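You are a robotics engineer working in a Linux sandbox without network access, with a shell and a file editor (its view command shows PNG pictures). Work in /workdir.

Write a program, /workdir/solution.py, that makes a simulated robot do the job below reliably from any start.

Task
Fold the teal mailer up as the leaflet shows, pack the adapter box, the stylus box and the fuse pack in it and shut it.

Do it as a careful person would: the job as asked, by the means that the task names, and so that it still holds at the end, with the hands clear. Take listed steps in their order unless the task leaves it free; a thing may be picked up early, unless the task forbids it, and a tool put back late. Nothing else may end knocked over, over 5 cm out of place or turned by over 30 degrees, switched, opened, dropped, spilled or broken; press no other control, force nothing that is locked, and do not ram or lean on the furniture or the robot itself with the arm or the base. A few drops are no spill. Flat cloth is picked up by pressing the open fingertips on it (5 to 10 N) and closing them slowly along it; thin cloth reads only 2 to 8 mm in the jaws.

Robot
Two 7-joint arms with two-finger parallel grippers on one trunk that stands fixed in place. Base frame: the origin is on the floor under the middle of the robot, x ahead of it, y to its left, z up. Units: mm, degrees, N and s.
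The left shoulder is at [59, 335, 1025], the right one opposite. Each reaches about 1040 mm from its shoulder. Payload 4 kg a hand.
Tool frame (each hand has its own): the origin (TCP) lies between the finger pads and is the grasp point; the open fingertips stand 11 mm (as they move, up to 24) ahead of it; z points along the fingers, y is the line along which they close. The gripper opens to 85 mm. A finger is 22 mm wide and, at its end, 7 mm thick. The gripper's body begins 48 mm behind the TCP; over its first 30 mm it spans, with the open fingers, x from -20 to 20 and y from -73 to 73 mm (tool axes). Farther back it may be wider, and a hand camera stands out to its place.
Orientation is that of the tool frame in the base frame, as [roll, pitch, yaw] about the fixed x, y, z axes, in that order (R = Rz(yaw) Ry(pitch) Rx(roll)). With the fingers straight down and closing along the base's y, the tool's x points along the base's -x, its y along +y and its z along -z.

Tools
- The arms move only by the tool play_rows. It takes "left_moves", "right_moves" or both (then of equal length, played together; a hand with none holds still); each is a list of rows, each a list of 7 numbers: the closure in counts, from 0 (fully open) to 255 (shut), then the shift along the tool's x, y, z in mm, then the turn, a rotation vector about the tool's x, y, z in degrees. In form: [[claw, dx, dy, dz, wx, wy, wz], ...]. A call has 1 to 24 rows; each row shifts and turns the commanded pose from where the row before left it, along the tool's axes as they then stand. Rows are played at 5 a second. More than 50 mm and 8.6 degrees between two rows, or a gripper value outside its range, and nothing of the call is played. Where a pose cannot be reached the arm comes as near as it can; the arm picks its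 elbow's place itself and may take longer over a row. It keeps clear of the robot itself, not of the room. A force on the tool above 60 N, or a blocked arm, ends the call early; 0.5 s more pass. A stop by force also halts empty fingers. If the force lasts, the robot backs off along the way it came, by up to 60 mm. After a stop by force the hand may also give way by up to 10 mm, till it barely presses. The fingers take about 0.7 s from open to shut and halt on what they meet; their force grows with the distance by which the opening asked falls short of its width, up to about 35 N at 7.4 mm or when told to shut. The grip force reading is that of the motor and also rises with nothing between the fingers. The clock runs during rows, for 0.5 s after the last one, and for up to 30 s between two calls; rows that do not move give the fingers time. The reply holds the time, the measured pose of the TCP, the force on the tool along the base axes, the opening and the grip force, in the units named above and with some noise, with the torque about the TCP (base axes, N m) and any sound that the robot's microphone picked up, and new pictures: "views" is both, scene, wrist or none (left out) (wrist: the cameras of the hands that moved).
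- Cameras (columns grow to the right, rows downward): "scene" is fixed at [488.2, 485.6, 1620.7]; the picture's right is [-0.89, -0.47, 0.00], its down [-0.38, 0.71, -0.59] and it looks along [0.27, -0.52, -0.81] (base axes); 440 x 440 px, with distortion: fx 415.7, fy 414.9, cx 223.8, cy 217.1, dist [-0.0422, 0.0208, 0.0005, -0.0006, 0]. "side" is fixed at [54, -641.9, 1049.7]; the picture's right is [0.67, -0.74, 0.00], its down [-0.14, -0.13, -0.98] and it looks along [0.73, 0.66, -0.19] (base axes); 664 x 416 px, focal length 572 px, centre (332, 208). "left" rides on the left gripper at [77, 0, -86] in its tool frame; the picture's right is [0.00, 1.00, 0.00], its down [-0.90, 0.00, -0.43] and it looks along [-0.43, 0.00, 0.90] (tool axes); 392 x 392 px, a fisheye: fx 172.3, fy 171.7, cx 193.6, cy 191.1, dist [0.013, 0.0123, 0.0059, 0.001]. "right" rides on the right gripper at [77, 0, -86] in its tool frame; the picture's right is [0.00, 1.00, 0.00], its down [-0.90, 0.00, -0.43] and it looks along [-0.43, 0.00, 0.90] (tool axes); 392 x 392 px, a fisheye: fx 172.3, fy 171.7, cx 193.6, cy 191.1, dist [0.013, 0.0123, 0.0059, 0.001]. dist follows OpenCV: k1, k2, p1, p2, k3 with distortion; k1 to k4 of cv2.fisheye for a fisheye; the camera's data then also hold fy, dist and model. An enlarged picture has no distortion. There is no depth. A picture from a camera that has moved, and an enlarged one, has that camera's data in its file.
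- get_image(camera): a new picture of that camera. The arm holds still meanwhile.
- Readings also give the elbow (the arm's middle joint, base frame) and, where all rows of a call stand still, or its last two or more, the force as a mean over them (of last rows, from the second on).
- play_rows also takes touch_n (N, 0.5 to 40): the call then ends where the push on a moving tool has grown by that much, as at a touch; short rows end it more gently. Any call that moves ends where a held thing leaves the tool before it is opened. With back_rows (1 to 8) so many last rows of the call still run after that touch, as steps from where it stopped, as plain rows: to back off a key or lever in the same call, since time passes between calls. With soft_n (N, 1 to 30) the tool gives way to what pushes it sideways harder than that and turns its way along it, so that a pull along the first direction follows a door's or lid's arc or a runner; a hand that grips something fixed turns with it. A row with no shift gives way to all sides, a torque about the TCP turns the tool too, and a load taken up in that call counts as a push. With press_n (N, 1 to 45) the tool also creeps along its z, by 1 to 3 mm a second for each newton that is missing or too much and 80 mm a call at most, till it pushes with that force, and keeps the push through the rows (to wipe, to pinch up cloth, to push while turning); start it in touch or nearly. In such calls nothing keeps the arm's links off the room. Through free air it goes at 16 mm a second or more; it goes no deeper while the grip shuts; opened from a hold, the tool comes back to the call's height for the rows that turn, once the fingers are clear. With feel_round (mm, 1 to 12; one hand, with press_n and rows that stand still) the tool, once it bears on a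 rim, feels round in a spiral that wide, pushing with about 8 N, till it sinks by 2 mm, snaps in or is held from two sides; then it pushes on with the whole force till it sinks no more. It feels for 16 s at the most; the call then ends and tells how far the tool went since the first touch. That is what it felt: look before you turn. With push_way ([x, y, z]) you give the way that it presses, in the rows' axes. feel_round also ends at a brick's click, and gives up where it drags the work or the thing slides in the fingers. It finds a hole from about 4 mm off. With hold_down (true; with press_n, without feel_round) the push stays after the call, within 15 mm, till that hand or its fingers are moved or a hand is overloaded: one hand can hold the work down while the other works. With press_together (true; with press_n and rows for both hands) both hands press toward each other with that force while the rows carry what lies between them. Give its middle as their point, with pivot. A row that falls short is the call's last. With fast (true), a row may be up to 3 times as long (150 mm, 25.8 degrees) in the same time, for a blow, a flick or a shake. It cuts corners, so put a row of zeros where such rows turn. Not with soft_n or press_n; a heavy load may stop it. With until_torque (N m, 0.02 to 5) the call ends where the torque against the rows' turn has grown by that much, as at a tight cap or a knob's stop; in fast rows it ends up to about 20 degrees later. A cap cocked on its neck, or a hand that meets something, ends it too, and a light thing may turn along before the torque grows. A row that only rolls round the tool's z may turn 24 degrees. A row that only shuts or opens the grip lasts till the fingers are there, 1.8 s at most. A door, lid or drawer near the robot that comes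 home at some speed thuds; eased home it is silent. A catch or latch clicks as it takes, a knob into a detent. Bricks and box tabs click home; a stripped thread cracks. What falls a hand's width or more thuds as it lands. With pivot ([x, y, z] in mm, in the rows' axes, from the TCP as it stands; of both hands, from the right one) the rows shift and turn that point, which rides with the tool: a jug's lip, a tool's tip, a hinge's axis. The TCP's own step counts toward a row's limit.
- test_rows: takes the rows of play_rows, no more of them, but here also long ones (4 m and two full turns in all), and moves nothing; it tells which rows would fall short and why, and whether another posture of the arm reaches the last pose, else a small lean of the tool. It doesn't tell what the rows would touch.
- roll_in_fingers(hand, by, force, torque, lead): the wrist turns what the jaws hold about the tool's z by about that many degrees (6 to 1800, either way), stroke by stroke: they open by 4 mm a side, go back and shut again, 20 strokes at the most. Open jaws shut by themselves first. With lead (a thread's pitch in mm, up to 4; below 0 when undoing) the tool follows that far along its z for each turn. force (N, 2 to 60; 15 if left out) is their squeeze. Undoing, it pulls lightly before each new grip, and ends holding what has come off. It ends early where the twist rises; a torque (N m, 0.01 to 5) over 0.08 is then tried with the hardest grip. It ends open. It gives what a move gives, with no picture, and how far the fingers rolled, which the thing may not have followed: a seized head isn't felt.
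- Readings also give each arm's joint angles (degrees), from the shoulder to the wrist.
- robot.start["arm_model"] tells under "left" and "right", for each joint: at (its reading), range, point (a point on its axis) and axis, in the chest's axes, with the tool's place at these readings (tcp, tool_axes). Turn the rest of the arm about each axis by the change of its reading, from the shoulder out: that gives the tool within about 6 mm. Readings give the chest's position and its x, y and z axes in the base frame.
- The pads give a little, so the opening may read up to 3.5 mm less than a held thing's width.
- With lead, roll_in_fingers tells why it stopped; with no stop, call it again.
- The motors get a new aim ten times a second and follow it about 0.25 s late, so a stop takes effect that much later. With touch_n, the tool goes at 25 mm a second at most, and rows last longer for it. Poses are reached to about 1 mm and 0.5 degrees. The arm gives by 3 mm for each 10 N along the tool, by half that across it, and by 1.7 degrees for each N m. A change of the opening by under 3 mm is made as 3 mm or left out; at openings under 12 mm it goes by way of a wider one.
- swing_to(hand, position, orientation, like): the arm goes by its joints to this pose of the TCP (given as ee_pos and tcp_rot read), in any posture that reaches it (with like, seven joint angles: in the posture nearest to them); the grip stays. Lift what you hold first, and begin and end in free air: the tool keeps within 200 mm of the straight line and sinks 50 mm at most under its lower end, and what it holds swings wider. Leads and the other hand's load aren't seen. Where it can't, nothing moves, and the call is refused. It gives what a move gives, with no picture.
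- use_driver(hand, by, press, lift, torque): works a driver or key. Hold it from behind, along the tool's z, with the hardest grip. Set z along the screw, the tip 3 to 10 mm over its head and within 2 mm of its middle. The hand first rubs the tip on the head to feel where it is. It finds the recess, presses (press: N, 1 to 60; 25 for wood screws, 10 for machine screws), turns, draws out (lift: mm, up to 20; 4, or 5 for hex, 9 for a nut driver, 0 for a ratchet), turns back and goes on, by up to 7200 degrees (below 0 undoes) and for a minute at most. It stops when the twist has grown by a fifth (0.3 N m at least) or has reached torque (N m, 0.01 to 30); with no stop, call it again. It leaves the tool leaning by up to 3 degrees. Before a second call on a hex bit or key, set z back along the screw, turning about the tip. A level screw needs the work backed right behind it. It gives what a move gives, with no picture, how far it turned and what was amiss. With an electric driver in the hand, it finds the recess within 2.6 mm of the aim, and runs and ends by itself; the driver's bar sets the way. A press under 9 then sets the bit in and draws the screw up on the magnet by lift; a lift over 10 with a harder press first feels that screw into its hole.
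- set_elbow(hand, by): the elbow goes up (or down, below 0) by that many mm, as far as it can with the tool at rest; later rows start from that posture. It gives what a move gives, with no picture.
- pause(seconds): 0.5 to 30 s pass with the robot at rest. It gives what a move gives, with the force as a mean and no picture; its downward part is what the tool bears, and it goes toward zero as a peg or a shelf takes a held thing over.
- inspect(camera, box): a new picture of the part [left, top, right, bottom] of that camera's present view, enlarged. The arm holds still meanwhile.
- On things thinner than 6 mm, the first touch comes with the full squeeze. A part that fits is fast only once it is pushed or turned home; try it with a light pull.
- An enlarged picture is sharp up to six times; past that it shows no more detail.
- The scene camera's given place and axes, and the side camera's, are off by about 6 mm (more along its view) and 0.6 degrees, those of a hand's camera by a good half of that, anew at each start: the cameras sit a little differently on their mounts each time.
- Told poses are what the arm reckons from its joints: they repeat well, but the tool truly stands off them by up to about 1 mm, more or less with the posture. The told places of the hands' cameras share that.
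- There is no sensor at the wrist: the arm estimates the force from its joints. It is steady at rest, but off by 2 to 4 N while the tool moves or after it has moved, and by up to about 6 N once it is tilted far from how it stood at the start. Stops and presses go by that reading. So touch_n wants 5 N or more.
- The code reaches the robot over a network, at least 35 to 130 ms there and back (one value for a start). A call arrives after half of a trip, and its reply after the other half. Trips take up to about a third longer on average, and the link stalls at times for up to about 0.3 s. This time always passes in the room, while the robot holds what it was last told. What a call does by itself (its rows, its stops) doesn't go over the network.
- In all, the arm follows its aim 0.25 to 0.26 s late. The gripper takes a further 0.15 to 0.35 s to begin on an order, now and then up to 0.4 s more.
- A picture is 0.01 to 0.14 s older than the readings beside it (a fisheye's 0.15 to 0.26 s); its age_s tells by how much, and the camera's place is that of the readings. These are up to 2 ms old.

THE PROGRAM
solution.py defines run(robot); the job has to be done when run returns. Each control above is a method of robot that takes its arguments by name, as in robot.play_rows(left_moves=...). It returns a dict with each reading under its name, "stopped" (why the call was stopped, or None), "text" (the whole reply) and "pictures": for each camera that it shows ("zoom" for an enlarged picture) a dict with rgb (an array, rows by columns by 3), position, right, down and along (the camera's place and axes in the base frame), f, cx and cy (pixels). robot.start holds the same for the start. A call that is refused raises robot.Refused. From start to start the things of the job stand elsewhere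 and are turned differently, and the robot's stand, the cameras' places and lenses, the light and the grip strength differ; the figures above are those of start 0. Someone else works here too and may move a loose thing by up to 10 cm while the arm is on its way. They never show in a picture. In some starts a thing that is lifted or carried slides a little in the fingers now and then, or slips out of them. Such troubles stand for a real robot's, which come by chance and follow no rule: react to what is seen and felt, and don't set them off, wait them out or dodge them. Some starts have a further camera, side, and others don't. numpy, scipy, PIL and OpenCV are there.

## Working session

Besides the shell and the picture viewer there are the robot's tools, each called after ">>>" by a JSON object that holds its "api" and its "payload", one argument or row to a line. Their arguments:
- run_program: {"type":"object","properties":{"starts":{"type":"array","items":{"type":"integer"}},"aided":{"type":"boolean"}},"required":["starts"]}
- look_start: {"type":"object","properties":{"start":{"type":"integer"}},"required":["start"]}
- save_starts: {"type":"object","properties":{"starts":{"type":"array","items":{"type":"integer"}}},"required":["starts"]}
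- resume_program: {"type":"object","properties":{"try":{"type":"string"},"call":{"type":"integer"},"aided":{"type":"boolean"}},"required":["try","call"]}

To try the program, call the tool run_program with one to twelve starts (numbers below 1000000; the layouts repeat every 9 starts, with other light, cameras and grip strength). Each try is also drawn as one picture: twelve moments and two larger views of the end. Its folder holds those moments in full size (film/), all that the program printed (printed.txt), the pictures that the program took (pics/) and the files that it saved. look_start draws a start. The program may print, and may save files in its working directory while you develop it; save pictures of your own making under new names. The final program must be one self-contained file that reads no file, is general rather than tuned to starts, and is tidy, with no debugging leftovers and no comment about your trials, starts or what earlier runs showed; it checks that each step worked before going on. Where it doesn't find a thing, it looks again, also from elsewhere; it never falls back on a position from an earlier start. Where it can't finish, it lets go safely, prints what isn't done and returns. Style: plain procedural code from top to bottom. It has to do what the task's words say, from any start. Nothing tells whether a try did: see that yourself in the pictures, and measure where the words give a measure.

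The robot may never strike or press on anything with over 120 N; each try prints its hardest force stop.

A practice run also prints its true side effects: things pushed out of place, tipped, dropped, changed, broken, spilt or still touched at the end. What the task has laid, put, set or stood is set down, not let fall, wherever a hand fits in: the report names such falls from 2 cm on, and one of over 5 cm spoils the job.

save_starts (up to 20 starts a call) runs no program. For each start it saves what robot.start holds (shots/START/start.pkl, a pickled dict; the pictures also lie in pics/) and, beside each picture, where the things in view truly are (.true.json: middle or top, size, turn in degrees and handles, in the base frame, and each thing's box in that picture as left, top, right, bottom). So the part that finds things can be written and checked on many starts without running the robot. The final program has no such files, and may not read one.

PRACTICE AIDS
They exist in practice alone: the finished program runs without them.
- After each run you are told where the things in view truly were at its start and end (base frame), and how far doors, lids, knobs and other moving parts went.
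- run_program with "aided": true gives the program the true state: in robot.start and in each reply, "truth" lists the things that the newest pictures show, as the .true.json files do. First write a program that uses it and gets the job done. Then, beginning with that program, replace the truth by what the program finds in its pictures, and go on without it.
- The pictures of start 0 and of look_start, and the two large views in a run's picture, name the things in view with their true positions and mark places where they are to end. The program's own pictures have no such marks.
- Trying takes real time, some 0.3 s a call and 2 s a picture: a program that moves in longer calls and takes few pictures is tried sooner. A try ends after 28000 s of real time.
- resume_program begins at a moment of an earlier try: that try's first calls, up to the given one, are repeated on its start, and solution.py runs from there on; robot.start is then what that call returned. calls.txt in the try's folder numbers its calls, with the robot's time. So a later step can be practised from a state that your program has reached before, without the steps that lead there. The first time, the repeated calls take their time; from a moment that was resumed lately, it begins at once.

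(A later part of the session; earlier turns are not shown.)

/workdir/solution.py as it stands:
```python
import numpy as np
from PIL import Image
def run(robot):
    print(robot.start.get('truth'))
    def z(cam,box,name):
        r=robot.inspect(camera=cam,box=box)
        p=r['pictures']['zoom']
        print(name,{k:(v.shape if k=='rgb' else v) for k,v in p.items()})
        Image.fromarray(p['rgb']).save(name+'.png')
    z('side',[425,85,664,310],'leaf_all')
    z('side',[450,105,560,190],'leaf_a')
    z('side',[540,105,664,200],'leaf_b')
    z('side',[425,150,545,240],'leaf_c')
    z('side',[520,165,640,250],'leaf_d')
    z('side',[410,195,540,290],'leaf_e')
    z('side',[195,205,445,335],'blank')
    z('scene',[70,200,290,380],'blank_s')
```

>>> {"api": "run_program", "payload": {
  "starts": [4],
  "aided": true
}}

```text
start 4: the program ran to its end; ended at 2 s after 8 calls; force stops 0; side effects: none; picture: runs/002_start4/film.png
truly, at the start (base frame, mm): teal mailer middle [612.0, 42.0, 741.0], turned -80.0 degrees; adapter box middle [686.0, 264.0, 748.0], turned -105.0 degrees; teal mailer inside top [616.0, 43.0, 743.0], turned -80.0 degrees; stylus box middle [774.0, 272.0, 748.0], turned -94.0 degrees; fuse pack middle [736.0, -339.0, 748.0], turned -124.0 degrees; teal mailer right front ear middle [550.0, -82.0, 741.0], turned to -0.0 degrees (shut 90.0, open 0.0); teal mailer right wall top middle [639.0, -115.0, 741.0], turned to -0.0 degrees (shut 90.0, open 0.0); teal mailer left inner wall middle [579.0, 233.0, 741.0], turned to -0.0 degrees (shut 90.0, open 0.0); teal mailer right outer wall middle [633.0, -81.0, 741.0], turned to -0.0 degrees (shut 90.0, open 0.0); teal mailer left front ear middle [512.0, 139.0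, 741.0], turned to -0.0 degrees (shut 90.0, open 0.0); teal mailer right inner wall middle [645.0, -149.0, 741.0], turned to -0.0 degrees (shut 90.0, open 0.0); teal mailer left wall top middle [585.0, 200.0, 741.0], turned to -0.0 degrees (shut 90.0, open 0.0); teal mailer left outer wall middle [591.0, 166.0, 741.0], turned to -0.0 degrees (shut 90.0, open 0.0); teal mailer front wall middle [530.0, 28.0, 741.0], turned to 0.0 degrees (shut 90.0, open 0.0); teal mailer right back ear middle [711.0, -55.0, 741.0], turned to 0.0 degrees (shut 90.0, open 0.0); teal mailer left back ear middle [673.0, 167.0, 741.0], turned to 0.0 degrees (shut 90.0, open 0.0)
truly, at the end (base frame, mm): teal mailer middle [612.0, 42.0, 741.0], turned -80.0 degrees; adapter box middle [686.0, 264.0, 748.0], turned -105.0 degrees; teal mailer inside top [616.0, 43.0, 743.0], turned -80.0 degrees; stylus box middle [774.0, 272.0, 748.0], turned -94.0 degrees; fuse pack middle [736.0, -339.0, 748.0], turned -124.0 degrees; teal mailer right front ear middle [550.0, -82.0, 741.0], turned to -0.0 degrees (shut 90.0, open 0.0); teal mailer right wall top middle [639.0, -115.0, 741.0], turned to -0.0 degrees (shut 90.0, open 0.0); teal mailer left inner wall middle [579.0, 233.0, 741.0], turned to -0.0 degrees (shut 90.0, open 0.0); teal mailer right outer wall middle [633.0, -81.0, 741.0], turned to -0.0 degrees (shut 90.0, open 0.0); teal mailer left front ear middle [512.0, 139.0, 741.0], turned to -0.0 degrees (shut 90.0, open 0.0); teal mailer right inner wall middle [645.0, -149.0, 741.0], turned to -0.0 degrees (shut 90.0, open 0.0); teal mailer left wall top middle [585.0, 200.0, 741.0], turned to -0.0 degrees (shut 90.0, open 0.0); teal mailer left outer wall middle [591.0, 166.0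, 741.0], turned to -0.0 degrees (shut 90.0, open 0.0); teal mailer front wall middle [530.0, 28.0, 741.0], turned to 0.0 degrees (shut 90.0, open 0.0); teal mailer right back ear middle [711.0, -55.0, 741.0], turned to 0.0 degrees (shut 90.0, open 0.0); teal mailer left back ear middle [673.0, 167.0, 741.0], turned to 0.0 degrees (shut 90.0, open 0.0)
truly, parts that move: teal mailer right front ear turns from 90 (shut) to 0 (open) degrees: -0 at the start, -0 to -0 on the way, -0 at the end; teal mailer right wall top turns from 90 (shut) to 0 (open) degrees: -0 at the start, -0 to -0 on the way, -0 at the end; teal mailer left inner wall turns from 90 (shut) to 0 (open) degrees: -0 at the start, -0 to -0 on the way, -0 at the end; teal mailer right outer wall turns from 90 (shut) to 0 (open) degrees: -0 at the start, -0 to -0 on the way, -0 at the end; teal mailer left front ear turns from 90 (shut) to 0 (open) degrees: -0 at the start, -0 to -0 on the way, -0 at the end; teal mailer right inner wall turns from 90 (shut) to 0 (open) degrees: -0 at the start, -0 to -0 on the way, -0 at the end; teal mailer left wall top turns from 90 (shut) to 0 (open) degrees: -0 at the start, -0 to -0 on the way, -0 at the end; teal mailer left outer wall turns from 90 (shut) to 0 (open) degrees: -0 at the start, -0 to -0 on the way, -0 at the end
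0, 741.0], 'handles': [[710.0, -72.0, 741.0]], 'moves': 'turns', 'axis': [-0.99, -0.17, 0.0], 'pivot': [710.0, -32.0, 741.0], 'now': 0.0, 'shut_open': [90.0, 0.0]}, {'name': 'teal mailer left back ear', 'centre': [673.0, 167.0, 741.0], 'handles': [[667.0, 183.0, 741.0]], 'moves': 'turns', 'axis': [0.99, 0.17, 0.0], 'pivot': [679.0, 145.0, 741.0], 'now': 0.0, 'shut_open': [90.0, 0.0]}]
leaf_all {'position': array([ 503.3, -862.4, 1064.8]), 'right': array([ 0.9781, -0.2082,  0.    ]), 'down': array([-0.0515, -0.2419, -0.9689]), 'along': array([ 0.2017,  0.9477, -0.2473]), 'f': 1056.6, 'cx': 50.2, 'cy': 227.4, 'age_s': 0.122, 'rgb': (416, 664, 3)}
leaf_a {'position': array([ 503.3, -862.4, 1064.8]), 'right': array([ 0.9781, -0.2082,  0.    ]), 'down': array([-0.0515, -0.2419, -0.9689]), 'along': array([ 0.2017,  0.9477, -0.2473]), 'f': 2796.9, 'cx': -514.7, 'cy': 504.1, 'age_s': 0.127, 'rgb': (416, 664, 3)}
leaf_b {'position': array([ 503.3, -862.4, 1064.8]), 'right': array([ 0.9781, -0.2082,  0.    ]), 'down': array([-0.0515, -0.2419, -0.9689]), 'along': array([ 0.2017,  0.9477, -0.2473]), 'f': 2502.5, 'cx': -789.8, 'cy': 451.0, 'age_s': 0.125, 'rgb': (416, 664, 3)}
leaf_c {'position': array([ 503.3, -862.4, 1064.8]), 'right': array([ 0.9781, -0.2082,  0.    ]), 'down': array([-0.0515, -0.2419, -0.9689]), 'along': array([ 0.2017,  0.9477, -0.2473]), 'f': 2641.5, 'cx': -375.2, 'cy': 268.1, 'age_s': 0.11, 'rgb': (416, 664, 3)}
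leaf_d {'position': array([ 503.3, -862.4, 1064.8]), 'right': array([ 0.9781, -0.2082,  0.    ]), 'down': array([-0.0515, -0.2419, -0.9689]), 'along': array([ 0.2017,  0.9477, -0.2473]), 'f': 2796.9, 'cx': -881.7, 'cy': 210.4, 'age_s': 0.108, 'rgb': (416, 664, 3)}
leaf_e {'position': array([ 503.3, -862.4, 1064.8]), 'right': array([ 0.9781, -0.2082,  0.    ]), 'down': array([-0.0515, -0.2419, -0.9689]), 'along': array([ 0.2017,  0.9477, -0.2473]), 'f': 2502.5, 'cx': -294.2, 'cy': 56.9, 'age_s': 0.126, 'rgb': (416, 664, 3)}
blank {'position': array([ 503.3, -862.4, 1064.8]), 'right': array([ 0.9781, -0.2082,  0.    ]), 'down': array([-0.0515, -0.2419, -0.9689]), 'along': array([ 0.2017,  0.9477, -0.2473]), 'f': 1517.8, 'cx': 363.9, 'cy': 43.3, 'age_s': 0.121, 'rgb': (416, 664, 3)}
blank_s {'position': array([ 255.5,  571.4, 1322. ]), 'right': array([-0.8365, -0.548 ,  0.    ]), 'down': array([-0.316 ,  0.4823, -0.817 ]), 'along': array([ 0.4477, -0.6834, -0.5766]), 'f': 887.4, 'cx': 307.7, 'cy': 73.7, 'age_s': 0.12, 'rgb': (440, 440, 3)}
```

```bash
cd /workdir; ls -R runs/002_start4; cat runs/002_start4/calls.txt; python3 - <<'E'
from PIL import Image
import glob,os
d='/workdir/runs/002_start4/'
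fs=[f for f in glob.glob(d+'**/*.png',recursive=True) if 'leaf' in f or 'blank' in f]
fs.sort()
print(fs)
out=Image.new('RGB',(664*2,440*4))
for i,f in enumerate(fs): out.paste(Image.open(f),(i%2*664,i//2*440))
out.save('/workdir/v/leaf.png')
E
```

```text
runs/002_start4:
blank.png
blank_s.png
calls.txt
film
film.png
leaf_a.png
leaf_all.png
leaf_b.png
leaf_c.png
leaf_d.png
leaf_e.png
pics
printed.txt
solution.py

runs/002_start4/film:
00_0s.png
01_0s.png
02_0s.png
03_0s.png
04_0s.png
05_0s.png
06_2s.png
07_2s.png
08_2s.png
09_2s.png
10_2s.png
11_2s.png

runs/002_start4/pics:
000_left.json
000_left.png
000_right.json
000_right.png
000_scene.json
000_scene.png
000_side.json
000_side.png
001_zoom.json
001_zoom.png
002_zoom.json
002_zoom.png
003_zoom.json
003_zoom.png
004_zoom.json
004_zoom.png
005_zoom.json
005_zoom.png
006_zoom.json
006_zoom.png
007_zoom.json
007_zoom.png
008_zoom.json
008_zoom.png
1 0.1 s inspect
2 0.4 s inspect
3 0.7 s inspect
4 1.1 s inspect
5 1.4 s inspect
6 1.7 s inspect
7 2.1 s inspect
8 2.5 s inspect
['/workdir/runs/002_start4/blank.png', '/workdir/runs/002_start4/blank_s.png', '/workdir/runs/002_start4/leaf_a.png', '/workdir/runs/002_start4/leaf_all.png', '/workdir/runs/002_start4/leaf_b.png', '/workdir/runs/002_start4/leaf_c.png', '/workdir/runs/002_start4/leaf_d.png', '/workdir/runs/002_start4/leaf_e.png']
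```

View /workdir/v/leaf.png

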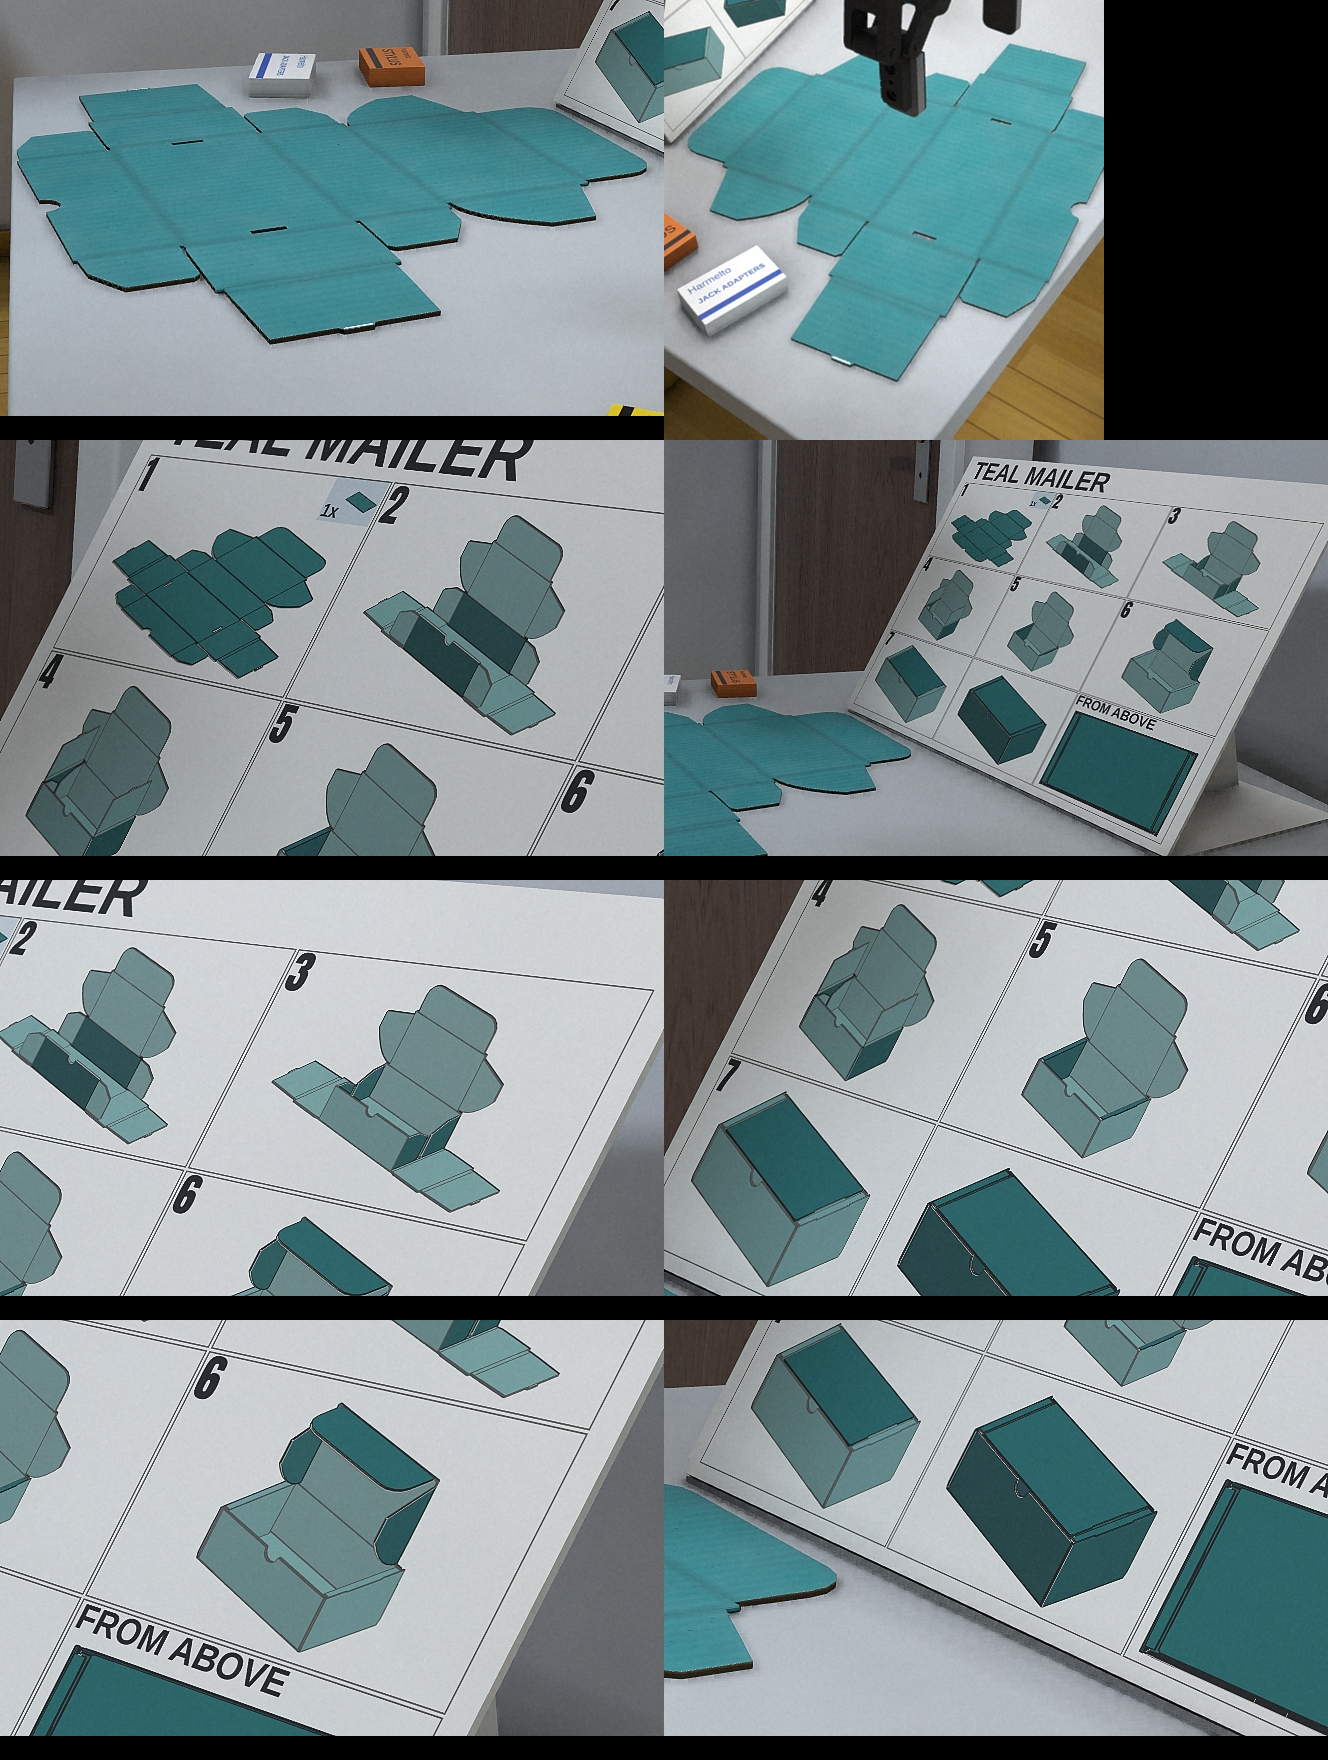

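```bash
cd /workdir
cat > lib.py <<'E'
import numpy as np, cv2, pickle
from PIL import Image
from scipy.spatial.transform import Rotation as Rot, Slerp
np.set_printoptions(precision=1,suppress=True,linewidth=200)
S={}
HANDS=('left','right')
def init(robot):
    S['robot']=robot; S['last']=robot.start; S['truth']={}
    S['cmd']={h:meas(h) for h in HANDS}
    S['claw']={h:float(np.clip(round((85.2-robot.start[h+'_grip_width'])*3),0,255)) for h in HANDS}
    note(robot.start)
def note(r):
    for t in r.get('truth') or []:
        S['truth'][t['name'].replace('teal mailer ','')]=t
    if 'left_ee_pos' in r or 'right_ee_pos' in r:
        S['last']={**S['last'],**r}
    return r
def meas(h):
    r=S['last']
    return np.array(r[h+'_ee_pos'],float),Rot.from_euler('xyz',r[h+'_tcp_rot'],degrees=True).as_matrix()
def force(h): return np.array(S['last'][h+'_ft_force'],float)
def unit(v):
    v=np.array(v,float); return v/np.linalg.norm(v)
def rot(axis,deg): return Rot.from_rotvec(unit(axis)*np.radians(deg)).as_matrix()
def frame(z,y):
    z=unit(z); y=unit(np.array(y,float)-z*np.dot(y,z)); return np.column_stack([np.cross(y,z),y,z])
def steps(a,b,mm=45,deg=8):
    d=np.linalg.norm(b[0]-a[0]); w=Rot.from_matrix(a[1].T@b[1]).as_rotvec()
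    return max(1,int(np.ceil(max(d/mm,np.degrees(np.linalg.norm(w))/deg)-1e-6)))
def between(a,b,t):
    w=Rot.from_matrix(a[1].T@b[1]).as_rotvec()
    return a[0]+(b[0]-a[0])*t,a[1]@Rot.from_rotvec(w*t).as_matrix()
def row(a,b,claw):
    return [float(claw)]+[float(x) for x in a[1].T@(b[0]-a[0])]+[float(x) for x in np.degrees(Rot.from_matrix(a[1].T@b[1]).as_rotvec())]
def go(left=None,right=None,mm=45,deg=8,tag=None,**opt):
    """each hand: list of (p,R) or (p,R,claw) in the base frame; equal lengths"""
    way={h:(w if isinstance(w,list) else [w]) for h,w in (('left',left),('right',right)) if w is not None}
    n=max(len(w) for w in way.values())
    rows={h:[] for h in way}; poses={h:[] for h in way}
    at={h:S['cmd'][h] for h in way}
    for i in range(n):
        to={h:way[h][min(i,len(way[h])-1)] for h in way}
        to={h:(np.array(t[0],float),t[1])+tuple(t[2:]) for h,t in to.items()}
        k=max(steps(at[h],to[h],mm,deg) for h in way)
        for h in way:
            if len(to[h])>2: S['claw'][h]=to[h][2]
            a=at[h]
            for j in range(1,k+1):
                b=between(at[h],to[h],j/k); rows[h].append(row(a,b,S['claw'][h])); poses[h].append(b); a=b
            at[h]=a
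    N=len(next(iter(rows.values())))
    for i in range(0,N,24):
        r=note(S['robot'].play_rows(**{h+'_moves':rows[h][i:i+24] for h in way},**opt))
        for h in way: S['cmd'][h]=poses[h][min(i+24,N)-1]
        if r['stopped']:
            for h in way: S['cmd'][h]=meas(h)
            break
    if tag is not None or r['stopped']: show(tag,way,r)
    return r
def show(tag,hands=HANDS,r=None):
    s=f"[{tag}] t={S['last']['clock']}"
    for h in hands:
        p,R=meas(h); c=S['cmd'][h]
        q=loc(p) if 'O' in S else p
        f=S['M'].T@force(h) if 'O' in S else force(h)
        s+=f" {h[0]}: {q} err {p-c[0]} {np.degrees(Rot.from_matrix(R.T@c[1]).magnitude()):.1f} F {f} w {S['last'][h+'_grip_width']}"
    if r is not None:
        if r['stopped']: s+=' STOP '+str(r['stopped'])
        for k in r:
            if 'sound' in k or 'hear' in k: s+=f' {k}={r[k]}'
    print(s)
def true_frame():
    T=S['truth']; m=T['teal mailer']
    a=np.array(T['left inner wall']['centre'])-T['right inner wall']['centre'] if 'left inner wall' in T and 'right inner wall' in T and abs(T['left outer wall']['now'])<1 and abs(T['right outer wall']['now'])<1 and abs(T['left inner wall']['now'])<1 and abs(T['right inner wall']['now'])<1 else None
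    yaw=np.degrees(np.arctan2(a[1],a[0]))-90 if a is not None else (m['yaw']+180)%180-90
    S['O']=np.array([m['centre'][0],m['centre'][1],740.]); S['M']=rot([0,0,1],yaw)
    print('frame',S['O'],round(yaw,2))
def W(p): return S['O']+S['M']@np.array(p,float)
def loc(p): return S['M'].T@(np.array(p,float)-S['O'])
TIP=24.
def P(tip,z,y,claw=None,ahead=TIP):
    """pose from the fingertips' middle, all in the mailer's frame"""
    R=S['M']@frame(z,y); p=W(tip)-R[:,2]*ahead
    return (p,R) if claw is None else (p,R,claw)
def angles(tag=''):
    T=S['truth']
    print('  angles',tag,{n:round(t['now']) for n,t in sorted(T.items()) if 'now' in t and abs(t['now'])>0.5},'base',loc(T['teal mailer']['centre']),T['teal mailer']['yaw'],T['teal mailer'].get('tilt'))
def project(c,X):
    X=np.atleast_2d(np.array(X,float))-np.array(c['position'])
    x,y,z=X@np.array(c['right']),X@np.array(c['down']),X@np.array(c['along'])
    m=c.get('model'); d=c.get('dist')
    if m=='fisheye':
        r=np.hypot(x,y)+1e-9; t=np.arctan2(r,z); t2=t*t
        k=t*(1+t2*(d[0]+t2*(d[1]+t2*(d[2]+t2*d[3]))))/r; a,b=x*k,y*k
    else:
        z=np.maximum(z,1e-3); a,b=x/z,y/z
        if d is not None:
            r2=np.minimum(a*a+b*b,4); k=1+r2*(d[0]+r2*(d[1]+r2*d[4]))
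            a,b=a*k+2*d[2]*a*b+d[3]*(r2+2*a*a),b*k+d[2]*(r2+2*b*b)+2*d[3]*a*b
    return np.column_stack([c['cx']+c['f']*a,c['cy']+c.get('fy',c['f'])*b])
def snap(name,cam='side',at=(0,0,40),rad=130):
    c=S.setdefault('cams',{}).get(cam) or S['robot'].start['pictures'].get(cam)
    if c is None or cam in HANDS:
        c=note(S['robot'].get_image(camera=cam))['pictures'][cam]
    if cam not in HANDS: S['cams'][cam]=c
    X=W(at); u,v=project(c,X)[0]; k=c['f']*rad/np.linalg.norm(X-c['position'])
    H,Wd=c['rgb'].shape[:2]; kx=k*Wd/H
    box=[int(max(0,u-kx)),int(max(0,v-k)),int(min(Wd,u+kx)),int(min(H,v+k))]
    r=note(S['robot'].inspect(camera=cam,box=box)); p=r['pictures']['zoom']
    S['n']=S.get('n',0)+1
    Image.fromarray(p['rgb']).save(f"s{S['n']:02d}_{name}.png")
    if r.get('truth'): angles(name)
    return p
E
cat > mk.sh <<'E'
#!/bin/bash
cat /workdir/lib.py "$@" > /workdir/solution.py
E
chmod +x mk.sh
cat > e1.py <<'E'
def run(robot):
    init(robot); true_frame()
    out=[]
    go(right=(np.array([450,-400,1050.]),S['cmd']['right'][1]),tag='park')
    # camera straight down
    z=rot([0,1,0],25.4)@np.array([0,0,-1.])
    for u,v in [(0,0),(0,130),(0,-130),(190,0),(170,90),(170,-90)]:
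        R=S['M']@frame(z,[0,1,0]); p=W([u+30,v,230])-R@np.array([77,0,-86.])
        r=go(left=(p,R),tag='look',views='wrist')
        out.append(r['pictures']['left'])
        r=robot.inspect(camera='left',box=[110,80,280,250]); out.append(r['pictures']['zoom'])
    print(r['text']); print(r.keys())
    pickle.dump((out,S['O'],S['M'],S['truth']),open('geo.pkl','wb'))
E
./mk.sh e1.py; python3 - <<'E'
import json,glob
N=set()
for f in glob.glob('/workdir/shots/*/pics/*.true.json'):
    for t in json.load(open(f))['things']: N.add(t['name'])
print(N)
E
```

```text
{'teal mailer left back ear', 'teal mailer inside', 'teal mailer left lid wing', 'teal mailer right back ear', 'stylus box', 'teal mailer right inner wall', 'teal mailer front wall', 'teal mailer right outer wall', 'teal mailer left inner wall', 'teal mailer', 'fuse pack', 'teal mailer left outer wall', 'teal mailer left front ear', 'teal mailer left wall top', 'adapter box', 'teal mailer back wall', 'teal mailer right front ear', 'teal mailer right wall top'}
```

>>> {"api": "run_program", "payload": {
  "starts": [3],
  "aided": true
}}

```text
start 3: the program ran to its end; ended at 17 s after 13 calls; force stops 0; side effects: none; picture: runs/003_start3/film.png
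truly, at the start (base frame, mm): teal mailer middle [598.0, -29.0, 741.0], turned -90.0 degrees; adapter box middle [707.0, 247.0, 748.0], turned -89.0 degrees; teal mailer inside top [602.0, -29.0, 743.0], turned -90.0 degrees; stylus box middle [813.0, 240.0, 748.0], turned -95.0 degrees; fuse pack middle [864.0, -249.0, 748.0], turned -78.0 degrees; teal mailer right front ear middle [517.0, -142.0, 741.0], turned to -0.0 degrees (shut 90.0, open 0.0); teal mailer front wall middle [515.0, -29.0, 741.0], turned to 0.0 degrees (shut 90.0, open 0.0); teal mailer right outer wall middle [599.0, -154.0, 741.0], turned to -0.0 degrees (shut 90.0, open 0.0); teal mailer right wall top middle [599.0, -188.0, 741.0], turned to -0.0 degrees (shut 90.0, open 0.0); teal mailer right inner wall middle [599.0, -222.0, 741.0], turned to -0.0 degrees (shut 90.0, open 0.0); teal mailer right back ear middle [680.0, -141.0, 741.0], turned to 0.0 degrees (shut 90.0, open 0.0); teal mailer left front ear middle [516.0, 84.0, 741.0], turned to -0.0 degrees (shut 90.0, open 0.0); teal mailer back wall middle [681.0, -28.0, 741.0], turned to -0.0 degrees (shut 90.0, open 0.0)
truly, at the end (base frame, mm): teal mailer middle [598.0, -29.0, 741.0], turned -90.0 degrees; adapter box middle [707.0, 247.0, 748.0], turned -89.0 degrees; teal mailer inside top [602.0, -29.0, 743.0], turned -90.0 degrees; stylus box middle [813.0, 240.0, 748.0], turned -95.0 degrees; fuse pack middle [864.0, -249.0, 748.0], turned -78.0 degrees; teal mailer left outer wall middle [597.0, 96.0, 741.0], turned to -0.0 degrees (shut 90.0, open 0.0); teal mailer left front ear middle [516.0, 84.0, 741.0], turned to -0.0 degrees (shut 90.0, open 0.0); teal mailer left wall top middle [597.0, 131.0, 741.0], turned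 to -0.0 degrees (shut 90.0, open 0.0); teal mailer left inner wall middle [597.0, 165.0, 741.0], turned to -0.0 degrees (shut 90.0, open 0.0); teal mailer left back ear middle [679.0, 84.0, 741.0], turned to 0.0 degrees (shut 90.0, open 0.0); teal mailer front wall middle [515.0, -29.0, 741.0], turned to 0.0 degrees (shut 90.0, open 0.0); teal mailer back wall middle [681.0, -28.0, 741.0], turned to -0.0 degrees (shut 90.0, open 0.0); teal mailer left lid wing middle [762.0, 77.0, 741.0], turned to 0.0 degrees (shut 90.0, open 0.0); teal mailer lid middle [763.0, -28.0, 741.0], turned to -0.0 degrees (shut 90.0, open 0.0); teal mailer right front ear middle [517.0, -142.0, 741.0], turned to -0.0 degrees (shut 90.0, open 0.0); teal mailer right outer wall middle [599.0, -154.0, 741.0], turned to -0.0 degrees (shut 90.0, open 0.0)
truly, parts that move: teal mailer right front ear turns from 90 (shut) to 0 (open) degrees: -0 at the start, -0 to -0 on the way, -0 at the end; teal mailer front wall turns from 90 (shut) to 0 (open) degrees: 0 at the start, 0 to 0 on the way, 0 at the end; teal mailer right outer wall turns from 90 (shut) to 0 (open) degrees: -0 at the start, -0 to -0 on the way, -0 at the end; teal mailer right wall top turns from 90 (shut) to 0 (open) degrees: -0 at the start, -0 to -0 on the way, -0 at the end; teal mailer right inner wall turns from 90 (shut) to 0 (open) degrees: -0 at the start, -0 to -0 on the way, -0 at the end; teal mailer right back ear turns from 90 (shut) to 0 (open) degrees: 0 at the start, 0 to 0 on the way, 0 at the end; teal mailer left front ear turns from 90 (shut) to 0 (open) degrees: -0 at the start, -0 to -0 on the way, -0 at the end; teal mailer back wall turns from 90 (shut) to 0 (open) degrees: -0 at the start, -0 to -0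 on the way, -0 at the end
frame [598. -29. 740.] 0.0
[park] t=2.7 r: [-147.8 -369.9  309.6] err [ 0.2  1.1 -0.4] 0.0 F [0.  1.1 0.6] w 85.3
[look] t=7.1 l: [-16.4 133.8 166.6] err [-79.1 133.8  47.3] 5.9 F [-1.   0.9 -0.9] w 85.3
[look] t=9.2 l: [-15.7 263.3 166.2] err [-78.4 133.3  46.9] 5.9 F [-0.2  0.3 -0.6] w 85.3
[look] t=11.7 l: [-17.4 130.8 167. ] err [-80.1 260.8  47.7] 6.1 F [-1.2  0.2 -1.1] w 85.3
[look] t=12.6 l: [ -8.7 137.9 166.9] err [-261.4  137.9   47.6] 6.0 F [-0.9  0.5 -0.9] w 85.3
[look] t=14.7 l: [-28.2 227.3 163.6] err [-260.9  137.3   44.3] 6.1 F [-0.1  0.9 -0.5] w 85.3
[look] t=17.0 l: [-29.2 110.3 164.6] err [-261.9  200.3   45.3] 6.5 F [-0.3 -0.4 -1.7] w 85.3
1.82 times; it has an f, cx and cy of its own
dict_keys(['stopped', 'text', '1.82 times; it has an f, cx and cy of its own', 'truth', 'pictures'])
```

```bash
cd /workdir; cat runs/003_start3/calls.txt | cut -c1-300; cat runs/003_start3/printed.txt
```

```text
1 2.7 s play_rows
2 7.1 s play_rows
3 7.2 s inspect
4 9.2 s play_rows
5 9.2 s inspect
6 11.7 s play_rows
7 11.8 s inspect
8 12.6 s play_rows
9 12.7 s inspect
10 14.7 s play_rows
11 14.8 s inspect
12 17.0 s play_rows
13 17.1 s inspect
frame [598. -29. 740.] 0.0
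[park] t=2.7 r: [-147.8 -369.9  309.6] err [ 0.2  1.1 -0.4] 0.0 F [0.  1.1 0.6] w 85.3
[look] t=7.1 l: [-16.4 133.8 166.6] err [-79.1 133.8  47.3] 5.9 F [-1.   0.9 -0.9] w 85.3
[look] t=9.2 l: [-15.7 263.3 166.2] err [-78.4 133.3  46.9] 5.9 F [-0.2  0.3 -0.6] w 85.3
[look] t=11.7 l: [-17.4 130.8 167. ] err [-80.1 260.8  47.7] 6.1 F [-1.2  0.2 -1.1] w 85.3
[look] t=12.6 l: [ -8.7 137.9 166.9] err [-261.4  137.9   47.6] 6.0 F [-0.9  0.5 -0.9] w 85.3
[look] t=14.7 l: [-28.2 227.3 163.6] err [-260.9  137.3   44.3] 6.1 F [-0.1  0.9 -0.5] w 85.3
[look] t=17.0 l: [-29.2 110.3 164.6] err [-261.9  200.3   45.3] 6.5 F [-0.3 -0.4 -1.7] w 85.3
1.82 times; it has an f, cx and cy of its own
dict_keys(['stopped', 'text', '1.82 times; it has an f, cx and cy of its own', 'truth', 'pictures'])
```

View /workdir/runs/003_start3/film.png

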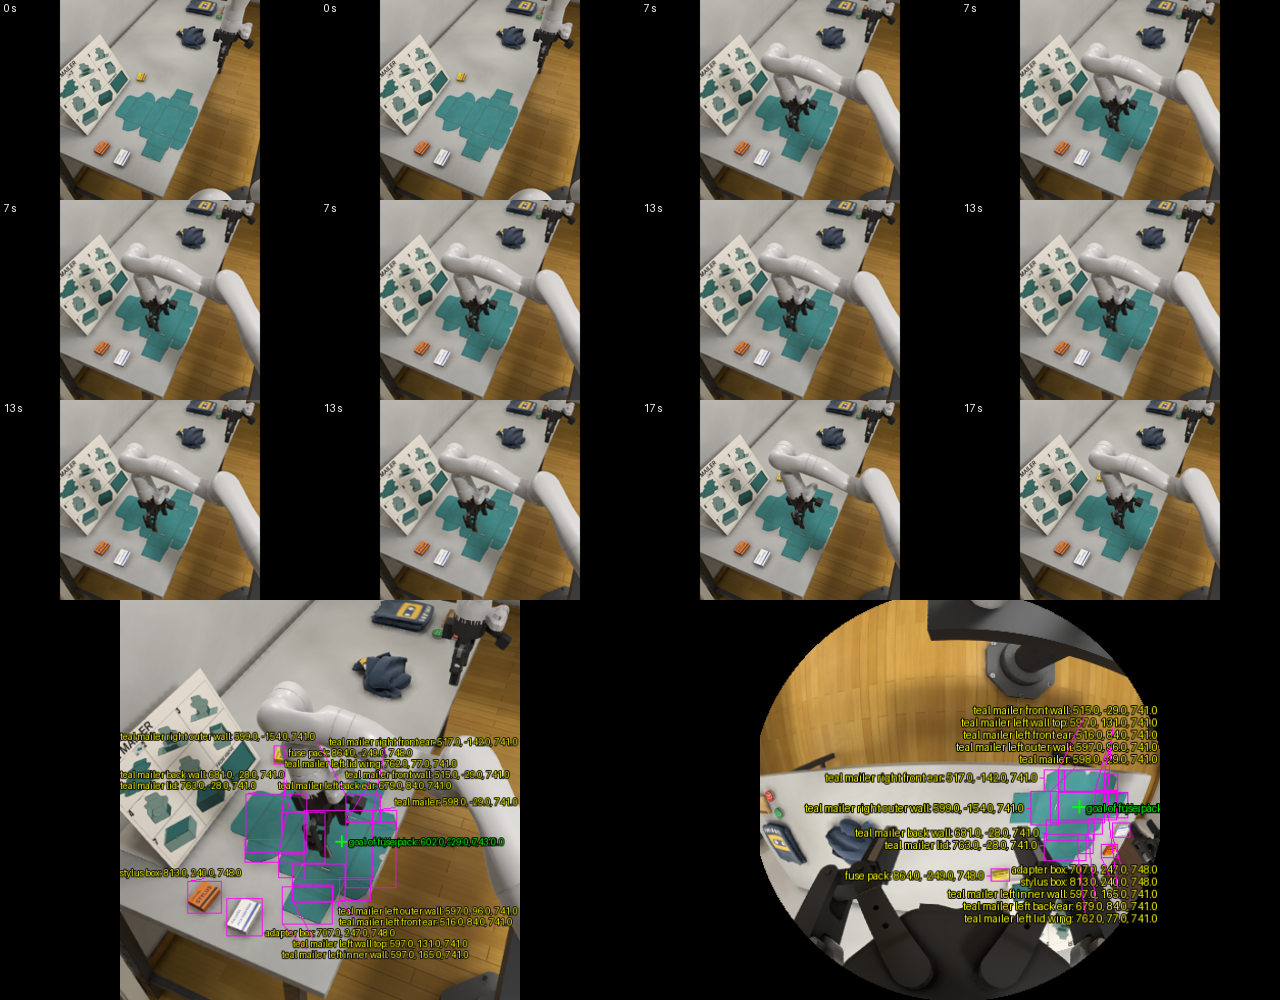

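```bash
cd /workdir; cat > e1.py <<'E'
def run(robot):
    init(robot); true_frame()
    out=[]
    go(right=(np.array([450,-400,1050.]),S['cmd']['right'][1]),tag='park')
    R=S['M']@frame([0,0,-1],[0,1,0])
    for u,v in [(0,0),(0,130),(0,-130),(190,0),(170,90),(170,-90)]:
        p=W([u-10,v,230])-R@np.array([77,0,-86.])
        r=go(left=(p,R),tag='look',views='wrist')
        out.append(r['pictures']['left'])
        if u==0 and v==0: print(r['text']); print(r.keys())
        r=robot.inspect(camera='left',box=[110,50,280,220]); out.append(r['pictures']['zoom'])
    print(r['text']); print(r.keys())
    pickle.dump((out,S['O'],S['M'],S['truth']),open('geo.pkl','wb'))
    r=robot.test_rows(left_moves=[[0,0,0,0,0,8,0]]*8); print(r['text']); print(r)
    r=robot.test_rows(left_moves=[[0,0,0,0,0,-8,0]]*8); print(r['text'])
    r=go(left=(W([0,0,150]),S['M']@frame(rot([0,1,0],25.4)@np.array([0,0,-1.]),[0,1,0])),tag='x'); print(r['text'])
E
./mk.sh e1.py
```

```text
(no output)
```

>>> {"api": "run_program", "payload": {
  "starts": [3],
  "aided": true
}}

```text
start 3: the program ran to its end; ended at 17 s after 16 calls; force stops 0; side effects: none; picture: runs/004_start3/film.png
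truly, at the start (base frame, mm): teal mailer middle [598.0, -29.0, 741.0], turned -90.0 degrees; adapter box middle [707.0, 247.0, 748.0], turned -89.0 degrees; teal mailer inside top [602.0, -29.0, 743.0], turned -90.0 degrees; stylus box middle [813.0, 240.0, 748.0], turned -95.0 degrees; fuse pack middle [864.0, -249.0, 748.0], turned -78.0 degrees; teal mailer right front ear middle [517.0, -142.0, 741.0], turned to -0.0 degrees (shut 90.0, open 0.0); teal mailer front wall middle [515.0, -29.0, 741.0], turned to 0.0 degrees (shut 90.0, open 0.0); teal mailer right outer wall middle [599.0, -154.0, 741.0], turned to -0.0 degrees (shut 90.0, open 0.0); teal mailer right wall top middle [599.0, -188.0, 741.0], turned to -0.0 degrees (shut 90.0, open 0.0); teal mailer right inner wall middle [599.0, -222.0, 741.0], turned to -0.0 degrees (shut 90.0, open 0.0); teal mailer right back ear middle [680.0, -141.0, 741.0], turned to 0.0 degrees (shut 90.0, open 0.0); teal mailer left front ear middle [516.0, 84.0, 741.0], turned to -0.0 degrees (shut 90.0, open 0.0); teal mailer back wall middle [681.0, -28.0, 741.0], turned to -0.0 degrees (shut 90.0, open 0.0)
truly, at the end (base frame, mm): teal mailer middle [598.0, -29.0, 741.0], turned -90.0 degrees; adapter box middle [707.0, 247.0, 748.0], turned -89.0 degrees; teal mailer inside top [602.0, -29.0, 743.0], turned -90.0 degrees; stylus box middle [813.0, 240.0, 748.0], turned -95.0 degrees; fuse pack middle [864.0, -249.0, 748.0], turned -78.0 degrees; teal mailer left front ear middle [516.0, 84.0, 741.0], turned to -0.0 degrees (shut 90.0, open 0.0); teal mailer front wall middle [515.0, -29.0, 741.0], turned to 0.0 degrees (shut 90.0, open 0.0); teal mailer left wall top middle [597.0, 131.0, 741.0], turned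 to -0.0 degrees (shut 90.0, open 0.0); teal mailer left outer wall middle [597.0, 96.0, 741.0], turned to -0.0 degrees (shut 90.0, open 0.0); teal mailer left inner wall middle [597.0, 165.0, 741.0], turned to -0.0 degrees (shut 90.0, open 0.0); teal mailer right front ear middle [517.0, -142.0, 741.0], turned to -0.0 degrees (shut 90.0, open 0.0); teal mailer left back ear middle [679.0, 84.0, 741.0], turned to 0.0 degrees (shut 90.0, open 0.0); teal mailer back wall middle [681.0, -28.0, 741.0], turned to -0.0 degrees (shut 90.0, open 0.0); teal mailer right inner wall middle [599.0, -222.0, 741.0], turned to -0.0 degrees (shut 90.0, open 0.0); teal mailer right outer wall middle [599.0, -154.0, 741.0], turned to -0.0 degrees (shut 90.0, open 0.0); teal mailer right wall top middle [599.0, -188.0, 741.0], turned to -0.0 degrees (shut 90.0, open 0.0)
truly, parts that move: teal mailer right front ear turns from 90 (shut) to 0 (open) degrees: -0 at the start, -0 to -0 on the way, -0 at the end; teal mailer front wall turns from 90 (shut) to 0 (open) degrees: 0 at the start, 0 to 0 on the way, 0 at the end; teal mailer right outer wall turns from 90 (shut) to 0 (open) degrees: -0 at the start, -0 to -0 on the way, -0 at the end; teal mailer right wall top turns from 90 (shut) to 0 (open) degrees: -0 at the start, -0 to -0 on the way, -0 at the end; teal mailer right inner wall turns from 90 (shut) to 0 (open) degrees: -0 at the start, -0 to -0 on the way, -0 at the end; teal mailer right back ear turns from 90 (shut) to 0 (open) degrees: 0 at the start, 0 to 0 on the way, 0 at the end; teal mailer left front ear turns from 90 (shut) to 0 (open) degrees: -0 at the start, -0 to -0 on the way, -0 at the end; teal mailer back wall turns from 90 (shut) to 0 (open) degrees: -0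 at the start, -0 to -0 on the way, -0 at the end
: 'teal mailer left wall top', 'centre': [597.0, 131.0, 741.0], 'moves': 'turns', 'axis': [1.0, 0.0, 0.0], 'pivot': [597.0, 128.0, 741.0], 'now': -0.0, 'shut_open': [90.0, 0.0]}, {'name': 'teal mailer front wall', 'centre': [515.0, -29.0, 741.0], 'moves': 'turns', 'axis': [0.0, 1.0, 0.0], 'pivot': [547.0, -29.0, 741.0], 'now': 0.0, 'shut_open': [90.0, 0.0]}, {'name': 'teal mailer left front ear', 'centre': [516.0, 84.0, 741.0], 'handles': [[520.0, 100.0, 741.0]], 'moves': 'turns', 'axis': [1.0, 0.0, 0.0], 'pivot': [514.0, 61.0, 741.0], 'now': -0.0, 'shut_open': [90.0, 0.0]}, {'name': 'teal mailer left inner wall', 'centre': [597.0, 165.0, 741.0], 'handles': [[597.0, 189.0, 741.0]], 'moves': 'turns', 'axis': [1.0, 0.0, 0.0], 'pivot': [597.0, 135.0, 741.0], 'now': -0.0, 'shut_open': [90.0, 0.0]}, {'name': 'teal mailer left lid wing', 'centre': [762.0, 77.0, 741.0], 'handles': [[772.0, 100.0, 741.0]], 'moves': 'turns', 'axis': [1.0, 0.0, 0.0], 'pivot': [760.0, 54.0, 741.0], 'now': 0.0, 'shut_open': [90.0, 0.0]}, {'name': 'teal mailer lid', 'centre': [763.0, -28.0, 741.0], 'moves': 'turns', 'axis': [0.0, -1.0, 0.0], 'pivot': [713.0, -28.0, 741.0], 'now': -0.0, 'shut_open': [90.0, 0.0]}, {'name': 'teal mailer right outer wall', 'centre': [599.0, -154.0, 741.0], 'moves': 'turns', 'axis': [-1.0, 0.0, 0.0], 'pivot': [599.0, -122.0, 741.0], 'now': -0.0, 'shut_open': [90.0, 0.0]}, {'name': 'teal mailer right back ear', 'centre': [680.0, -141.0, 741.0], 'handles': [[676.0, -158.0, 741.0]], 'moves': 'turns', 'axis': [-1.0, 0.0, 0.0], 'pivot': [682.0, -118.0, 741.0], 'now': 0.0, 'shut_open': [90.0, 0.0]}], 'pictures': {}}
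every row is in reach
[x] t=17.0 l: [-222.9  148.4  171.9] err [-222.9  148.4   21.9] 0.8 F [-0.4 -0.5 -0.7] w 85.3
clock: 17.0
left_ee_pos: [375.1, 119.4, 911.9]
left_tcp_rot: [179.9, -25.0, 179.4]
left_ft_force: [-0.4, -0.5, -0.7]
left_torque: [0.2, 0.07, -0.08]
left_grip_width: 85.3
left_gripper_force: 0.1
left_joint angles: [66.2, 59.0, 83.4, 92.5, -49.1, 106.0, -156.0]
left_elbow: [217.1, 1.0, 1236.0]
right_ee_pos: [450.3, -399.0, 1049.7]
right_tcp_rot: [180.0, 0.0, 180.0]
right_ft_force: [-0.1, 1.1, 0.3]
right_torque: [0.04, 0.12, 0.12]
right_grip_width: 85.3
right_gripper_force: 0.2
right_joint angles: [-47.0, 19.0, -50.3, 90.3, 14.8, 77.7, 175.1]
right_elbow: [143.7, -432.0, 1424.1]
left joints allow a turn about the tool's z of: [360.0, -20.0]
chest position: [-0.0, 0.0, 1024.7]
chest axes: [[1.0, 0.0, 0.0], [0.0, 1.0, 0.0], [0.0, 0.0, 1.0]]
```

```bash
cd /workdir; cat runs/004_start3/printed.txt | cut -c1-900
```

```text
frame [598. -29. 740.] 0.0
[park] t=2.6 r: [-147.6 -369.5  309.7] err [ 0.4  1.5 -0.3] 0.0 F [-0.2  0.6  0.7] w 85.3
[look] t=7.9 l: [ 25.2  68.9 165.4] err [-41.8  68.9  21.4] 0.2 F [-1.  -0.2  0.4] w 85.3
clock: 7.9
left_ee_pos: [623.2, 39.9, 905.4]
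left_tcp_rot: [179.8, 0.0, -180.0]
left_ft_force: [-1.0, -0.2, 0.4]
left_torque: [0.08, -0.02, -0.07]
left_grip_width: 85.3
left_gripper_force: 0.2
left_joint angles: [51.8, 76.0, 102.9, 54.0, -85.7, 108.5, -175.4]
left_elbow: [323.9, 16.0, 1120.9]
left hand out of reach, approached as far as the arm can: row 16 (row 16: joint 7 at its end (1 is at the shoulder); short by 40.0 mm and 0.0 degrees)
right_ee_pos: [450.4, -398.6, 1049.6]
right_tcp_rot: [180.0, 0.1, 180.0]
right_ft_force: [0.4, 0.9, 0.7]
right_torque: [-0.12, -0.02, 0.21]
right_grip_width: 85.3
right_gripper_force: 0.2
right_joint angles: [-47.0, 18.9, -50.3, 90.3, 14.8, 77.7, 175.1]
right_elbow: [143.7, -432.0, 1424.1]
left joints allow a turn about the tool's z of: [350.0, 0.0]
chest position: [0.1, 0.0, 1024.7]
chest axes: [[1.0, 0.0, 0.0], [0.0, 1.0, 0.0], [0.0, 0.0, 1.0]]
dict_keys(['stopped', 'text', 'clock', 'left_ee_pos', 'left_tcp_rot', 'left_ft_force', 'left_torque', 'left_grip_width', 'left_gripper_force', 'left_joint angles', 'left_elbow', 'left hand out of reach, approached as far as the arm can', 'right_ee_pos', 'right_tcp_rot', 'right_ft_force', 'right_torque', 'right_grip_width', 'right_gripper_force', 'right_joint angles', 'right_elbow', "left joints allow a turn about the tool's z of", 'chest position', 'chest axes', 'truth', 'pictures'])
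[look] t=9.2 l: [ 25.  199.  165.8] err [-42.   69.   21.8] 0.1 F [-0.6 -0.5  0.7] w 85.3
[look] t=10.8 l: [ 24.9  67.5 165.6] err [-42.1 197.5  21.6] 0.2 F [0.  0.  0.8] w 85.3
[look] t=11.7 l: [ 33.5  74.  166. ] err [-223.5   74.    22. ] 0.5 F [-0.7  0.4  0. ] w 85.3
[look] t=13.0 l: [ 14.5 164.  165.6] err [-222.5   74.    21.6] 0.5 F [ 0.  -1.5 -0.8] w 85.3
[look] t=14.7 l: [ 13.4  55.7 164.8] err [-223.6  145.7   20.8] 0.5 F [-0.7 -0.4 -0.2] w 85.3
1.63 times; it has an f, cx and cy of its own
dict_keys(['stopped', 'text', '1.63 times; it has an f, cx and cy of its own', 'truth', 'pictures'])
left hand would fall short: row 1, 2, 3, 4, 5, 6, 7, 8 (row 1: joint 7 at its end (1 is at the shoulder); short by 0.0 mm and 8.0 degrees; no clear posture reaches the last pose from here)
{'stopped': None, 'text': 'left hand would fall short: row 1, 2, 3, 4, 5, 6, 7, 8 (row 1: joint 7 at its end (1 is at the shoulder); short by 0.0 mm and 8.0 degrees; no clear posture reaches the last pose from here)', 'left hand would fall short': 'row 1, 2, 3, 4, 5, 6, 7, 8 (row 1: joint 7 at its end (1 is at the shoulder); short by 0.0 mm and 8.0 degrees; no clear posture reaches the last pose from here)', 'truth': [{'name': 'teal mailer', 'centre': [598.0, -29.0, 741.0], 'size': [186.0, 103.0, 3.0], 'yaw': -90.0, 'tilt': 0, 'foot_top_z': [740.0, 743.0]}, {'name': 'adapter box', 'centre': [707.0, 247.0, 748.0], 'size': [72.0, 46.0, 16.0], 'yaw': -89.0, 'tilt': 0, 'foot_top_z': [740.0, 756.0]}, {'name': 'teal mailer inside', 'top': [602.0, -29.0, 743.0], 'size': [142.0, 76.0], 'yaw': -90.0}, {'name': 'stylus box', 'centre': [813.0, 240.0, 748.0], 'size': [60.0, 44.0, 16.0], 'yaw': -95.0
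every row is in reach
[x] t=17.0 l: [-222.9  148.4  171.9] err [-222.9  148.4   21.9] 0.8 F [-0.4 -0.5 -0.7] w 85.3
clock: 17.0
left_ee_pos: [375.1, 119.4, 911.9]
left_tcp_rot: [179.9, -25.0, 179.4]
left_ft_force: [-0.4, -0.5, -0.7]
left_torque: [0.2, 0.07, -0.08]
left_grip_width: 85.3
left_gripper_force: 0.1
left_joint angles: [66.2, 59.0, 83.4, 92.5, -49.1, 106.0, -156.0]
left_elbow: [217.1, 1.0, 1236.0]
right_ee_pos: [450.3, -399.0, 1049.7]
right_tcp_rot: [180.0, 0.0, 180.0]
right_ft_force: [-0.1, 1.1, 0.3]
right_torque: [0.04, 0.12, 0.12]
right_grip_width: 85.3
right_gripper_force: 0.2
right_joint angles: [-47.0, 19.0, -50.3, 90.3, 14.8, 77.7, 175.1]
right_elbow: [143.7, -432.0, 1424.1]
left joints allow a turn about the tool's z of: [360.0, -20.0]
chest position: [-0.0, 0.0, 1024.7]
chest axes: [[1.0, 0.0, 0.0], [0.0, 1.0, 0.0], [0.0, 0.0, 1.0]]
```

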